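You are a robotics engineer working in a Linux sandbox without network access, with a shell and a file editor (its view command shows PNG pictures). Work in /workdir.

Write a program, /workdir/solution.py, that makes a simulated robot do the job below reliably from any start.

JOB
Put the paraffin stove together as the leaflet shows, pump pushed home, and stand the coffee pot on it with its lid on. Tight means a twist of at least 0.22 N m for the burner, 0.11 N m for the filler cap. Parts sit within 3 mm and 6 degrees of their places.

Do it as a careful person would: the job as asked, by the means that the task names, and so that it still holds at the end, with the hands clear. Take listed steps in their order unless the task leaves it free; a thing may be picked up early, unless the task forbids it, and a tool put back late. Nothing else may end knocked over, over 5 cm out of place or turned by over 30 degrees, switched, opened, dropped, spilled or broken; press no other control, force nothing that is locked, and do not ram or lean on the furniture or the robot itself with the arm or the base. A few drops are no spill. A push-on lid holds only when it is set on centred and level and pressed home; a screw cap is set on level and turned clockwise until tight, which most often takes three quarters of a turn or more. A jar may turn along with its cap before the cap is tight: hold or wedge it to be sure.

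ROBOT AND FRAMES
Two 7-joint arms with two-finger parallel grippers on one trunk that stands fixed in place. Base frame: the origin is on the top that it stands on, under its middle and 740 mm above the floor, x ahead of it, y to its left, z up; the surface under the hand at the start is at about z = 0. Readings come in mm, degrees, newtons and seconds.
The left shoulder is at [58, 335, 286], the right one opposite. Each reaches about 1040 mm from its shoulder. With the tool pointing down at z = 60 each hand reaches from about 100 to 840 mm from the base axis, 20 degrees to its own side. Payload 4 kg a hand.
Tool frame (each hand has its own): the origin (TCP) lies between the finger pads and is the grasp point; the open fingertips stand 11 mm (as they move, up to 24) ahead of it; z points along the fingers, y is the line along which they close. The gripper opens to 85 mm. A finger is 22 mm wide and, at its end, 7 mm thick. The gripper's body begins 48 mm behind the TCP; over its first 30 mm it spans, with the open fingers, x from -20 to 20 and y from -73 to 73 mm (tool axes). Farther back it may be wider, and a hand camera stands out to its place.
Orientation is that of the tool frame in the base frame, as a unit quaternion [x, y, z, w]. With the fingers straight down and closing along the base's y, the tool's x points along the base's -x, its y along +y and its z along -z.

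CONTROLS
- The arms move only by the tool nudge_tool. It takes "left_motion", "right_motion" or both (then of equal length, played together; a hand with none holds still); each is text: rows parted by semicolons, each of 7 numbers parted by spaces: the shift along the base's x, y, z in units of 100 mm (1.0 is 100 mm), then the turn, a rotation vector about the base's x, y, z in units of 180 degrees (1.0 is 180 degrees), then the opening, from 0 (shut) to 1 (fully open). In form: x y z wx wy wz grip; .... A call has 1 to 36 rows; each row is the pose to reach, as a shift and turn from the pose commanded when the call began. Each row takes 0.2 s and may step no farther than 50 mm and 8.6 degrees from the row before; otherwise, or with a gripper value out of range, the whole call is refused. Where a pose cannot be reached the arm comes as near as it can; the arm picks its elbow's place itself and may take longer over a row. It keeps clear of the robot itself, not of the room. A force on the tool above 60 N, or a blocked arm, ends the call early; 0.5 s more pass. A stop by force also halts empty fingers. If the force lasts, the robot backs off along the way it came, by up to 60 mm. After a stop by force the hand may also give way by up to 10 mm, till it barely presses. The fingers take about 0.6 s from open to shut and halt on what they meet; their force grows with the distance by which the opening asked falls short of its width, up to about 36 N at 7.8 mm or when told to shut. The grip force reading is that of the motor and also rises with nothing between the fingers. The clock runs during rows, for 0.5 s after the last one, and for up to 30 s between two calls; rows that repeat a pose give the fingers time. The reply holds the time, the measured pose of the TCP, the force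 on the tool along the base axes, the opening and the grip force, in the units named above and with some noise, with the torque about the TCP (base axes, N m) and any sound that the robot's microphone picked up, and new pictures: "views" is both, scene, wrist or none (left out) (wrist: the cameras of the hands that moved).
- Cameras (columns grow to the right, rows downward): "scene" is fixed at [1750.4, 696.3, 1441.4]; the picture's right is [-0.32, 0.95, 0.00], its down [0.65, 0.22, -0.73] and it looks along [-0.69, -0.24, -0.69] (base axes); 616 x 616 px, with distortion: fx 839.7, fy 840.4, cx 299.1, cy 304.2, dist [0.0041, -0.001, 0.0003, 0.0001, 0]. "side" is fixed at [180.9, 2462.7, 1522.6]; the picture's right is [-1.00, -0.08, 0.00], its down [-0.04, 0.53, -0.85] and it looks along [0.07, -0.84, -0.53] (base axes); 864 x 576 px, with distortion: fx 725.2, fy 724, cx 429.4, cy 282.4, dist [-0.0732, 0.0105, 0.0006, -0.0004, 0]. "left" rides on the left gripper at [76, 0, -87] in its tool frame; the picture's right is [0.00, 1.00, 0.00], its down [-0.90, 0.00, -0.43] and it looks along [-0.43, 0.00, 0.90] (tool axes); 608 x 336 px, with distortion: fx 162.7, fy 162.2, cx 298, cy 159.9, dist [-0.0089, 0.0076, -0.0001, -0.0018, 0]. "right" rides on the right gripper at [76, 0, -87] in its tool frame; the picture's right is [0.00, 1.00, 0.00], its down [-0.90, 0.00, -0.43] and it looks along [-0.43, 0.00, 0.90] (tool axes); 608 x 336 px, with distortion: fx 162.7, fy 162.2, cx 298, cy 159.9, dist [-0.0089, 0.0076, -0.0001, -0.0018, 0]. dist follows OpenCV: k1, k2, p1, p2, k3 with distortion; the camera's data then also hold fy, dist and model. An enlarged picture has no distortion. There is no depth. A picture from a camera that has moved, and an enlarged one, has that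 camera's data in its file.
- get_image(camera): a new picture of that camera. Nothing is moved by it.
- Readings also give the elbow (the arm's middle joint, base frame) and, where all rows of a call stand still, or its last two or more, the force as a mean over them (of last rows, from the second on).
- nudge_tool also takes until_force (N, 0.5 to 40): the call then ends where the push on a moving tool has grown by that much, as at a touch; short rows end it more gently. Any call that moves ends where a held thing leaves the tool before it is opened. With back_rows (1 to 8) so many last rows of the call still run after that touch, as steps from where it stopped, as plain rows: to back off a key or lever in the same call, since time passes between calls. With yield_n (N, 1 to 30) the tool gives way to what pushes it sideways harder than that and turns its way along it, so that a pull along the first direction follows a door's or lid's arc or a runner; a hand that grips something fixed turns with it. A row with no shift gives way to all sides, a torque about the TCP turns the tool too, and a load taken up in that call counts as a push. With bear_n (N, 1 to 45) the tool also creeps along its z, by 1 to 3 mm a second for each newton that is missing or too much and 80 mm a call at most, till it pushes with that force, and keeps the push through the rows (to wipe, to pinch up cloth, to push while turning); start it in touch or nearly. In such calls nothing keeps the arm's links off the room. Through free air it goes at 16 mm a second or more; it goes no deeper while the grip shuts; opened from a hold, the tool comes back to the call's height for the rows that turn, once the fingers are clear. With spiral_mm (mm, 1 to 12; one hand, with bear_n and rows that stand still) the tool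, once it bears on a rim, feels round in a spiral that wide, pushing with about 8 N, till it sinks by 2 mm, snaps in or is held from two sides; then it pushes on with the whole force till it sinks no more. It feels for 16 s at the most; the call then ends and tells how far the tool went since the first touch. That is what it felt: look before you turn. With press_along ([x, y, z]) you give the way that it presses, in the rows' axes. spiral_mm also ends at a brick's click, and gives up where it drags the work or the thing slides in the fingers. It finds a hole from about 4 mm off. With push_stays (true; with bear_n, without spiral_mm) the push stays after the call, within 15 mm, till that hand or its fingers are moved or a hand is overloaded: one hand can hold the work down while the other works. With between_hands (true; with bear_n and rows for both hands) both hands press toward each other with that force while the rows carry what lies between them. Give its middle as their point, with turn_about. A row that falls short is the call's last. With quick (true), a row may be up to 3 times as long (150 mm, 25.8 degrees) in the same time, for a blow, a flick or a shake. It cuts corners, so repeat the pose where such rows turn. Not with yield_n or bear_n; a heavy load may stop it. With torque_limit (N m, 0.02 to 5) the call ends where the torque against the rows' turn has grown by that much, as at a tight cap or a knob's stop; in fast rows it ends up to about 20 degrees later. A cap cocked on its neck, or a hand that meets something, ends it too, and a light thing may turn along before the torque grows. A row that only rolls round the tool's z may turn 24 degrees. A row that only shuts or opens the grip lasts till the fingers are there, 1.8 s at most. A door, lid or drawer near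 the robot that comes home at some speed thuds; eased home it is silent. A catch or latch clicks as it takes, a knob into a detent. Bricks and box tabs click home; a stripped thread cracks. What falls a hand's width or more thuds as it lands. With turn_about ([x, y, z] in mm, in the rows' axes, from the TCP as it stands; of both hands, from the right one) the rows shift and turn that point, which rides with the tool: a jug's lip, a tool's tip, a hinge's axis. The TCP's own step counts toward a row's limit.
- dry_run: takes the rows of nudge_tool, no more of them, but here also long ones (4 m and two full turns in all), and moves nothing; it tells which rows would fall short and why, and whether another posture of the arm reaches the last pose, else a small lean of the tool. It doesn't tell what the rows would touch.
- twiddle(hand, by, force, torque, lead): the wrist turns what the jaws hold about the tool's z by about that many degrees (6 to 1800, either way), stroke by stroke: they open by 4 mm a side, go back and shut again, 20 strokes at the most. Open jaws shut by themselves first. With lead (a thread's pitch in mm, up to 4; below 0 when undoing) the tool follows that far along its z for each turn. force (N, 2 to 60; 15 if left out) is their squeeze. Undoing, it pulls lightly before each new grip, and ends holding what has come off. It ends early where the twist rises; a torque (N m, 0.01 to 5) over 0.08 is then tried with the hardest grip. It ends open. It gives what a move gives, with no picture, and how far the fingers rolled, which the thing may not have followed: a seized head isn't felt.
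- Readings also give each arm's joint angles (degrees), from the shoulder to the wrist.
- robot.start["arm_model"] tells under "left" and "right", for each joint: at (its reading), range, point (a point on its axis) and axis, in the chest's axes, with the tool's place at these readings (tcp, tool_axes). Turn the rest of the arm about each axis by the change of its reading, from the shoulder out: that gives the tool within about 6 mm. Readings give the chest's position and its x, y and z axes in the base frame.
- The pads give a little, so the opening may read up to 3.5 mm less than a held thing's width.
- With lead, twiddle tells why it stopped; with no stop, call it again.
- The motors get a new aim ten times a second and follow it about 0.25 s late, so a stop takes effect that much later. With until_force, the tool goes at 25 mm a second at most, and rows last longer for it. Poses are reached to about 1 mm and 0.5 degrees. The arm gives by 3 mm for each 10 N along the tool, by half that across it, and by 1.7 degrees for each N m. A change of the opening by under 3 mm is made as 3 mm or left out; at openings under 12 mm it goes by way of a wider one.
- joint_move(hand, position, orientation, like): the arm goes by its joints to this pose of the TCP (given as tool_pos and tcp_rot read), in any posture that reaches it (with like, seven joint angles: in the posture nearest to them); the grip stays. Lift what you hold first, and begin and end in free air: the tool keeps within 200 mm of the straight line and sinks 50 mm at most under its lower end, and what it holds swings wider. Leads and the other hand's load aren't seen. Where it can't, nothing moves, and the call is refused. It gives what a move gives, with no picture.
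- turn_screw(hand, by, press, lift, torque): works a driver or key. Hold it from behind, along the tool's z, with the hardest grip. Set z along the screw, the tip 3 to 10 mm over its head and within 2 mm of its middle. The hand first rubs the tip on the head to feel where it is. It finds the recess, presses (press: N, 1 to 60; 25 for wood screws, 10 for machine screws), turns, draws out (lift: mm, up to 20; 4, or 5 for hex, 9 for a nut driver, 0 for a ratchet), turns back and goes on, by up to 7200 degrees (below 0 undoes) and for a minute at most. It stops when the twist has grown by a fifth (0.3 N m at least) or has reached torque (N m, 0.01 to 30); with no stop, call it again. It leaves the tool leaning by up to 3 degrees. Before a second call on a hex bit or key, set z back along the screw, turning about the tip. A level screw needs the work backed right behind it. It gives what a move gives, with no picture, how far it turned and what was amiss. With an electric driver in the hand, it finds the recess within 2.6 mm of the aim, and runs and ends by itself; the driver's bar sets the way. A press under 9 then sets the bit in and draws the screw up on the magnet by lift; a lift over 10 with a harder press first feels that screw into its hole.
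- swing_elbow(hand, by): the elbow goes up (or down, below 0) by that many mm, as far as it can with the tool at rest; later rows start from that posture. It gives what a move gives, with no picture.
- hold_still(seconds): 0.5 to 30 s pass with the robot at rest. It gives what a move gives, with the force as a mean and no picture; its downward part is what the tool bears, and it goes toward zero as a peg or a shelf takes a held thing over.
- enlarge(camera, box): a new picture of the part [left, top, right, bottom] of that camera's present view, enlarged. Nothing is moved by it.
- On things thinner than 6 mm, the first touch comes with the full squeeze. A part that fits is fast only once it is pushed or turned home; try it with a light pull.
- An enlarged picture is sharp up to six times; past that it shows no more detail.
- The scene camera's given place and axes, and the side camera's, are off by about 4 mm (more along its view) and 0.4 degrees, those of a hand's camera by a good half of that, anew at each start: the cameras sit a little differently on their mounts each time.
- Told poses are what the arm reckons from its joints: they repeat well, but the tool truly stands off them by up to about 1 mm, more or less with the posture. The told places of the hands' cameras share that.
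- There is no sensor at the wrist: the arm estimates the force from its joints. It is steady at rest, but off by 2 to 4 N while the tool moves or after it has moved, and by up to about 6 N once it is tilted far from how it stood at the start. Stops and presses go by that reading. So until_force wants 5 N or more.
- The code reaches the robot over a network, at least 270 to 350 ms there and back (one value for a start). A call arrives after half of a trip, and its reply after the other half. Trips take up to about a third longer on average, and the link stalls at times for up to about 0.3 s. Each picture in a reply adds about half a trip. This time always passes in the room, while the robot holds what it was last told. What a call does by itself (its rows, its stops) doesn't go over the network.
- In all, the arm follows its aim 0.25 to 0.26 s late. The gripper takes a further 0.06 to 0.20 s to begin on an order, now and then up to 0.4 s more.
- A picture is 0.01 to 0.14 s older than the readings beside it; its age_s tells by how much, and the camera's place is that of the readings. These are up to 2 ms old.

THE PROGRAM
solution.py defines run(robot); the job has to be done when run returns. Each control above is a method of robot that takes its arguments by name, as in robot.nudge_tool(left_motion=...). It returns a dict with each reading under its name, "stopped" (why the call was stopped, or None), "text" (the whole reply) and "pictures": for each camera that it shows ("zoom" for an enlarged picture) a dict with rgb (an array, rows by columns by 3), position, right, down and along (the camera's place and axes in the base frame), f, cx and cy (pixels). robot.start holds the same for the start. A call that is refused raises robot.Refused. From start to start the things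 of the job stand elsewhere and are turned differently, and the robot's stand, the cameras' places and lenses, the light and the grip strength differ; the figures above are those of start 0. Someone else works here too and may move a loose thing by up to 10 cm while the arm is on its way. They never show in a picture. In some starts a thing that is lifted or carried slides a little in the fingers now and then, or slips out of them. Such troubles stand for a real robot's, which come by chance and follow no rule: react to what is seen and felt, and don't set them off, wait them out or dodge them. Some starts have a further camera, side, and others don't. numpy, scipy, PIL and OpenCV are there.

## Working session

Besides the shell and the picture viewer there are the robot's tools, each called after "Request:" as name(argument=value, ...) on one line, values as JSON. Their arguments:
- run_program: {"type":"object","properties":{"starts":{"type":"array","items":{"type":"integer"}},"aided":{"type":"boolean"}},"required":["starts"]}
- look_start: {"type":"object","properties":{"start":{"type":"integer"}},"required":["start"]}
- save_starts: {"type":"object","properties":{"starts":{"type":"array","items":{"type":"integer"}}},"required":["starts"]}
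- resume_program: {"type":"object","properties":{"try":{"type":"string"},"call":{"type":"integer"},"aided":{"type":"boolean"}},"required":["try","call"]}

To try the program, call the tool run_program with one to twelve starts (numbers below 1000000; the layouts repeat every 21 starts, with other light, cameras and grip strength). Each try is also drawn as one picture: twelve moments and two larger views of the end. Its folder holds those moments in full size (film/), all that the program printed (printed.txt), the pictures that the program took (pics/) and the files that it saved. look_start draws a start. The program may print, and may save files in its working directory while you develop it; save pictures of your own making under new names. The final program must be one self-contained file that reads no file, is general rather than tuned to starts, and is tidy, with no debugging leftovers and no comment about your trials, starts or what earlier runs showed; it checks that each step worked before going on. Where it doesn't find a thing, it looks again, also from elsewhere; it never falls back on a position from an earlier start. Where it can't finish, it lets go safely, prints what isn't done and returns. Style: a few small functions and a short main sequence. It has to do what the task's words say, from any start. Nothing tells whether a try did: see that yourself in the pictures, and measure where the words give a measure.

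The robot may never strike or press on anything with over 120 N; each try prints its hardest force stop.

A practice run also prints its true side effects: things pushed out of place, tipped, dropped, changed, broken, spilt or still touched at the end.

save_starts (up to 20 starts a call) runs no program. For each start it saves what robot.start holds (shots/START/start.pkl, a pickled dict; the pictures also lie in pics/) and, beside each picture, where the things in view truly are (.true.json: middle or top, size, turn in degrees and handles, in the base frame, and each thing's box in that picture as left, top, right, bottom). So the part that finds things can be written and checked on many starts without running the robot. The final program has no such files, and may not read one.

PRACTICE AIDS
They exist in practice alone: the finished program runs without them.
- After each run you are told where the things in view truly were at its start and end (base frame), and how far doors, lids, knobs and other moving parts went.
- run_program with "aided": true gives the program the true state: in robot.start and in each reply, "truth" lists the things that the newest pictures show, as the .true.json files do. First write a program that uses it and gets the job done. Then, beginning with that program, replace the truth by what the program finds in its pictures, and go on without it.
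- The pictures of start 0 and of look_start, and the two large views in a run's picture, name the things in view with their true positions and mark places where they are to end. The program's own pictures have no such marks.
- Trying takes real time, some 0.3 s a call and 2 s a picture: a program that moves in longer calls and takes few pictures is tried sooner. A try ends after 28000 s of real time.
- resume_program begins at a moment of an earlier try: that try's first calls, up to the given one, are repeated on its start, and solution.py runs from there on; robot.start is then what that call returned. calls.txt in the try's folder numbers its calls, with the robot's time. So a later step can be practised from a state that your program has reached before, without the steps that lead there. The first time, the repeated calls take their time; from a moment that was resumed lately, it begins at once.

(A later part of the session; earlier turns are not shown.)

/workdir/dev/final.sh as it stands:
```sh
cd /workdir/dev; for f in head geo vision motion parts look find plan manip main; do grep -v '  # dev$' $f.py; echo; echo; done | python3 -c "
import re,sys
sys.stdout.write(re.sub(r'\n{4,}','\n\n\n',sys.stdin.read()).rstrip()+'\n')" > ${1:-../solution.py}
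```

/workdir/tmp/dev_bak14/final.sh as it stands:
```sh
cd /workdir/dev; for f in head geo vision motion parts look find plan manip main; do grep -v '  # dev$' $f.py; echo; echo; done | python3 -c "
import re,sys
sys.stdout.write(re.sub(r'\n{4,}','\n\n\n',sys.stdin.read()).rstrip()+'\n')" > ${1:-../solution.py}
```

```bash
cd /workdir && sh dev/final.sh /workdir/tmp/final.py && wc tmp/final.py && awk 'length>120{print FILENAME":"FNR": "length}' tmp/final.py | wc -l; for f in head geo vision motion parts look find plan manip main; do awk -v f=$f 'length>120 && !/# dev$/{print f":"FNR": "$0}' dev/$f.py; done
```

```text
  2061  13540 104978 tmp/final.py
96
geo:113:         self.firm, self.shaky, self.pieces, self.loops, edges = list(firm), list(shaky), [*firm, *shaky], list(loops), []
geo:144:         return thinned(np.vstack([surface_points(*piece[face]) for piece in self.pieces for face in ConvexHull(piece).simplices]), 4)
geo:176:         """Indices of that many points spread over the edges that the eye sees; they are kept for eyes of the same key."""
geo:193:         return level if tilt(pose) > 0.01 and lowest[2] < -0.99 and abs((level - pose)[2] @ [*self.middle, 1]) < 2.5 else pose
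vision:26:         """A mask of the pixels that lie inside the picture's border and away from the pieces that are to be overlooked."""
vision:137:     maps = np.array([cv2.dilate(strength * np.maximum(0, -np.cos(across - k * np.pi / 4)) ** 3, disc) for k in range(8)], np.float32)
vision:145:     near = np.flatnonzero(view.within(view.project(middles), -shape.radius * view.f / max(30, view.pose[2, 3] - middles[0, 2])))
vision:158:             u, v = (np.clip(np.rint(view.f * w + float(c)), 0, int(n) - 1).astype(int) for w, c, n in zip((u, v), view.centre, view.size))
motion:39:     finger = np.vstack([box(-11.5, 11.5, y - 0.5, y + 8, tip - 1, tip + 0.5), box(-14, 14, y - 0.5, y + 14, tip - 38, tip - 20)])
motion:107:         bend = np.arccos(np.clip((x * x + y * y + z * z - self.upper ** 2 - self.fore ** 2) / (2 * self.upper * self.fore), -1, 1))
motion:108:         lift = np.arctan2(np.hypot(x, y), z) - np.arctan2(self.fore * np.sin(bend), self.upper + self.fore * np.cos(bend))
motion:113:         return np.degrees(np.c_[bearing, lift, 0 * lift, bend, roll, side * np.arccos(np.clip(M[:, 2, 2], -1, 1)), spin])
motion:118:         outward = np.c_[np.sin(lift), np.sin(lift + bend), np.cos(wrist) * np.sin(lift + bend) + np.sin(wrist) * np.cos(roll) * np.cos(lift + bend)]
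motion:123:         (bearing, _, _, bend, _, wrist, spin), overload = np.abs(postures).T, self.moment(postures, weight) - MOST_MOMENT
motion:128:         return np.where((excess < 0) & (overload < 0) & (snags < 2), strain + beyond(excess, -8, 1.5) + 6 * snags, np.inf)
motion:148:         centres, radii = self.spheres(self.inverse(np.array(tools)) if tools else self.posture[None], self.opening, True)
motion:150:         return ball_points(np.vstack([part for c in centres for part in (np.c_[c, radii], chain(c[-1], self.shoulder, LINK_ROOM, 5))]))
motion:159:         """The least gap (mm, up to 40) to the obstacles and the wall in each posture; below 0 where it meets the table."""
motion:193:         ways = [[start, goal]] + [[start, self.raised(start, z), self.raised(goal, z), goal] for z in (160, 230, 300, 370, 440, 520)]
motion:194:         return next((way for wanted in (30, 15) for way in ways if clear(way, wanted)), None) or explore(start, goal, self.trail[:-9:-1], clear)
motion:204:     """A way between two postures, or None: trees of random steps grow from the goal and from the trail that led to the start."""
motion:213:             aim = np.clip(random.normal(tree[random.integers(len(tree))][-1], (25, 15, 0, 15, 25, 25, 40)), *0.97 * JOINT_LIMITS.T)
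motion:239:         self.f, self.centre, self.size = picture["f"], np.array([picture["cx"], picture["cy"]]), np.array(picture["rgb"].shape[1::-1])
motion:254:         self.held, self.in_hand, self.as_taken, self.width = thing, inv(self.pose) @ thing.pose, inv(grasp.pose), self.opening
motion:259:         rows = [(*(T[:3, 3] - here[:3, 3]) / 100, *Rot.from_matrix(T[:3, :3] @ here[:3, :3].T).as_rotvec() / np.pi, self.grip / FULL) for T in poses]
motion:288:             stopped = self.command("joint_move", hand=self.side, position=pose[:3, 3].tolist(), like=(goal * self.signs).tolist(),
motion:360:         pixels, part = pixels[((pixels > 0) & (pixels < self.size * [1, 0.75])).all(1)], np.clip(np.median(scale), 1 / 6, 1)
motion:362:         return [self.picture(pixels.min(0) + (tile + 0.5) * part * self.size, part) for tile in tiles[counts > counts.max() / 5]]
motion:368:         poses = product(frame(point) @ product(SPINS, turns(Y, 60, 10)), np.array([turn(Y, -5) @ DOWN @ frame(-aim) for aim in aims]))
motion:374:             cost += np.maximum(0, 2 * cameras[:, :3, 0] @ view.told[:3, 0]) + 3 * np.exp((rays @ unit(view.told[:3, 3] - point) - 1) / 0.1)
motion:378:         cost[self.clearance(postures, self.cell.obstacles(extra=arm if busy is None else busy), load=True) < 25] = np.inf
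motion:389:         trunk = [chain((0, 0, 20), (0, 0, 100), 55, 4), chain((-40, 0, 110), (50, 0, 110), 35, 4), chain((0, 0, 100), (-100, 0, 820), 30, 30)]
parts:14:     pieces = [body, *centre, *(apply(FILLER_STUD, piece) for piece in filler), apply(TUBE, lathe((11.1, 70), (11.1, 94.3)))]
parts:16:     return Shape(pieces, [apply(TUBE, lathe((10, 94.31))), *(apply(socket, oblong(-6.6, 6.6, -3.5, 3.5, 57.9)) for socket in SOCKETS)])
parts:22:     return Shape([lathe(*profile, n=sides) for profile in profiles], [lathe(rim)[::1 if rim[1] else -1] for rim in rims], step, symmetric=True)
parts:63:     return Shape([box(-39.7, 39.7, -74.8, 74.8, 0, 10.3)] + [box(14.5, 34.5, y - 8.5, y + 8.5, 10.3, 44.5) for y in (-50, 0, 50)])
parts:74: ON_THE_TABLE = ["tank", "pot", "ring", "leg stand", "lid", "pump rest", "peg", "spirit cup", "large cap", "filler cap", "burner", "small cap"]
parts:77: TUMBLES = {"pump": [86 * X], "burner": [a * X for a in (68, 90, 0, 156, 180)], "leg": [-71 * Y, 90 * Y, 90 * X, -90 * X],
parts:79:            "ring": [a * X for a in (0, 180, 22, 158, 42, 138)], "lid": [0 * X, 140 * X, 180 * X], **{kind: [0 * X, 90 * X, 180 * X] for kind in CAPS}}
parts:81:     "tank": tank_shape(), "pump": pump_shape(), "burner": burner_shape(), "leg": leg_shape(), "pot": pot_shape(), "lid": lid_shape(),
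look:12:         others = [t for t in cell.things if t is not thing and not t.lost and view.within(view.project(t.corners), -30).any()]
look:42:     score = locate(cell, thing, views, guess, product(grid(14, 14), turns(Z, 12 * turnable, 2)), spread, frame(thing.middle))
look:48:     """Finds how the held thing has slid and turned between the pads; the first view is the hand's own. Gives whether it is seen."""
look:86:     if other.duty != "watching" and not other.go_see(point, 260, 55, (), [thing, base], unit(np.cross(Z, hand.pose[:3, 1])), busy):
look:95:             refine(base.shape, base.pose, among_things(cell, base, pair), np.zeros(6), reach, mount=pair[0].mount, play=play)
find:25:                 lookouts.append([hand.picture()] + hand.mosaic(ground[norm((ground - eye)[:, :2], axis=1) < 0.9 * eye[2]]))
find:53:     places = cell.table @ grid(700, 440, step=slack) if cell.table is not None else shift(300) @ grid(600, 600, step=slack)
find:55:     known = [apply(t.pose, piece) for t in cell.things if not t.lost and t.kind not in ("ring", "pump rest") for piece in t.shape.pieces]
find:58:         known += [piece for a, b in zip(rim, np.roll(rim, 1, 0)) for piece in np.linspace([a, (29 * a + b) / 30], [(a + 29 * b) / 30, b], 30)]
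find:97:     borrowed = cKDTree(np.vstack([apply(t.pose, t.shape.points) for t in others])).query(apply(pose, thing.shape.points))[0] < 4
find:103:     """The score and the pose of the thing's best fit near the guess; a leg's straight post suits many edges, and counts for less."""
find:126:         poses = sorted((pose for pose in poses if plausible(cell, thing, pose)), key=lambda pose: -evidence(shape, pose, shown))
find:131:         fit = bettered(home_in(shape, pose @ spin, shown) for pose in (guess, guess @ shape.flip) for spin in SPINS[::24 if shape.symmetric else 6])
find:136:         fit = bettered(fitted(twin) for pose in (fit[1], fit[1] @ shape.flip) for twin in search(shape, pose @ rolls, shown, 3, 3))
find:152:     """Finds the table and the leaflet, which faces the robot; the wall stands behind the table's edge on the leaflet's side."""
find:184:     """Looks where a thing last was, then nearby, then all over the table from other lookouts each time, until nothing is lost."""
plan:4: # What a hand does with a part, and how bad that is for each grasp: it fits it, sets it on a spot, or hands it over to another plan.
plan:8: MEETINGS = product(shift(420, 0, 330) @ grid(y=80, step=80), product(product(SPINS, turns(Y, 75, 15)), SPINS @ turn(Y, 90)))
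plan:31:     return [g._replace(pose=g.pose @ turn(Z, angle), cost=g.cost / 4) for g in pinches(10.6, places, range(0, 61, 12)) for angle in (0, 180)]
plan:35:     """By the rim, whose curve is the thicker to the fingers the more they lean; from the side by the handle, at worst by the spout."""
plan:36:     rim = [turn(Z, angle) @ shift(43, 0, 82) @ turn(Y, -20) @ turn(Z, 90) for angle in (60, 90, 120, 150, 210, 240, 270, 300)]
plan:39:     grasps = [g._replace(cost=4 * g.cost) for lean in LEANS for g in pinches(4 + abs(lean) / 9, both_ways(*rim), [lean], 25, play=26)]
plan:40:     sideways = [g._replace(cost=8) for g in pinches(11, handle, (66, 78), play=20) + pinches(11, handle[::2], (95, 115), play=20)]
plan:67:     nut = pinches(20.6, [shift(z=4)], (-110, -90, -70, 70, 90, 110), 6) + pinches(20.6, [shift(z=4)], (-150, 150, 180), 8)
plan:77:     """From above or below; one that lies on its side is taken by its lower half, or at a slant that also suits it upright."""
plan:81:     return either_end(kind, pinches(width, [shift(z=height)], floor=floor)) + dearer(slanting, 3) + [g._replace(cost=6) for g in sideways]
plan:86:     "pump": pinches(19.6, both_ways(shift(z=87) @ turn(Y, -90)), depth=7) + dearer(pinches(13.8, both_ways(shift(z=59) @ turn(Y, -90)), depth=5), 9),
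plan:109:     return reaching(tools) + [frame(part * move) @ tools for part in (0.25, 0.5, 0.75)] + reaching(frame(move) @ tools)[::2]
plan:135:     """For each grasp: how bad it is for the step, the tool's pose at the seat, and the other hand's grasp on the tank."""
plan:140:         poses = reaching(tools) + [frame(step.entry * part * goal[:3, 2]) @ tools for part in (0.5, 1)] + [hover(step, goal) @ tools]
plan:155:         best = [min(old, (c + hold_cost, tool, hold), key=lambda option: option[0]) for old, c, tool in zip(best, cost, tools)]
plan:172:     room = cell.obstacles(thing).query(skin @ poses[:, :3, :3].transpose(0, 2, 1) + poses[:, None, :3, 3], distance_upper_bound=70)[0].min(1)
plan:175:     return poses[np.sort(np.unique(np.c_[poses[:, :2, 3] // 100, poses[:, :2, 0].round(2)], axis=0, return_index=True)[1])][:number]
plan:183:     return {hand: grasp_costs(hand, thing, pose, GRASPS[thing.kind], lifting, cell.obstacles(thing)) for hand in cell.hands}
plan:203:     gap = (holder.query(spheres[..., :3], distance_upper_bound=80)[0] - spheres[..., 3] * np.where(spheres[..., 3] > 15, 1.3, 1)).min(1)
plan:216:         cost = hand.strain(far) + hand.strain(near) + np.abs(far - near).max(1) / 10 + beyond(hand.outward * (poses @ grasp.pose)[:, 1, 2], -0.5, 0.2)
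plan:236:     return (plan, GRASPS[thing.kind][cost.argmin()], first[plan.hand][1][cost.argmin()]) if np.isfinite(cost.min()) else None
plan:240:     """How to take the thing for the step: straight there if that is handy, else by way of the table or of the other hand; or None."""
plan:276:     """How to draw a heavy thing nearer where it stands too far out to be lifted with ease: hand, grasp, tool and shift, or None."""
plan:284:     if thing.kind in WEIGHTS and remoteness(0) > 3 and min(cost.min() for cost, _ in pick_costs(cell, thing, thing.pose).values()) > 1.5:
plan:288:                 cost, tools = grasp_costs(hand, thing, thing.pose, grasps, partial(sliding, move), cell.obstacles(thing), False)
plan:299:     tools = frame(thing.middle * [1, 1, 0] + behind * way + 8 * Z) @ product(SPINS, turns(Y, 36, 12)) @ DOWN @ shift(z=-fingertip(0))
plan:308:     """How to make room round the thing, by pushing it or a part beside it: what to push, hand, tool and shift, or None."""
plan:315:                 room = others.query(skin + move)[0] if part is thing else np.minimum(others.query(skin)[0], cKDTree(part.skin + move).query(skin)[0])
plan:317:                     options += [(cost + part.weight - gain, (part, hand, tool, move)) for cost, hand, tool in pushes(cell, part, move)]
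plan:324:     """How awkward the steps that leave little choice of grasp are with the tank where it stands, counted up to the limit."""
manip:206:     """Sets the part on its seat; where it meets an edge, it is tried a little to each side. Gives the tool's pose at the seat."""
manip:247:         hand.play([shift(z=-0.2 * i) @ axis @ turn(Z, -8 * i) @ inv(axis) @ start for i in range(1, 12)], torque_limit=0.6)
manip:322:         base.shape = base.shape.carrying(thing.shape, inv(base.pose) @ thing.pose) if step.kind == "leg" else base.shape.joined(thing.shape, step.seat)
main:4: # It may stop "slack" mm short when it is first set on. A "loose" part has nothing to hold it; it is centred to that many mm.
main:5: Step = namedtuple("Step", "kind base seat entry slack past enter finish holds torque loose", defaults=(2, 2, lower, None, (), 0, 0))
main:8:     Step("filler cap", "tank", FILLER_STUD @ shift(z=78), 10, 7.5, finish=screw, holds=socket_holds(*SOCKETS), torque=0.2),
main:60:     """Looks from two sides at the loose parts on the stove. From the first that is off centre on, they count as not fitted."""
main:73:         if not sits(hand, thing, step, limit) or (step.kind == "pot" and norm((thing.pose - ring.pose)[:2, 3]) > max(2.5, limit)):
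main:82:             if not (choice := best_plan(thing, pick_costs(cell, thing, thing.pose), [Plan(0, hand) for hand in cell.hands])):
main:134:         print(f"Stopped: {trouble}. Not fitted: {', '.join(step.kind for step in STEPS[cell.fitted:]) or 'nothing, but not checked'}.")
```

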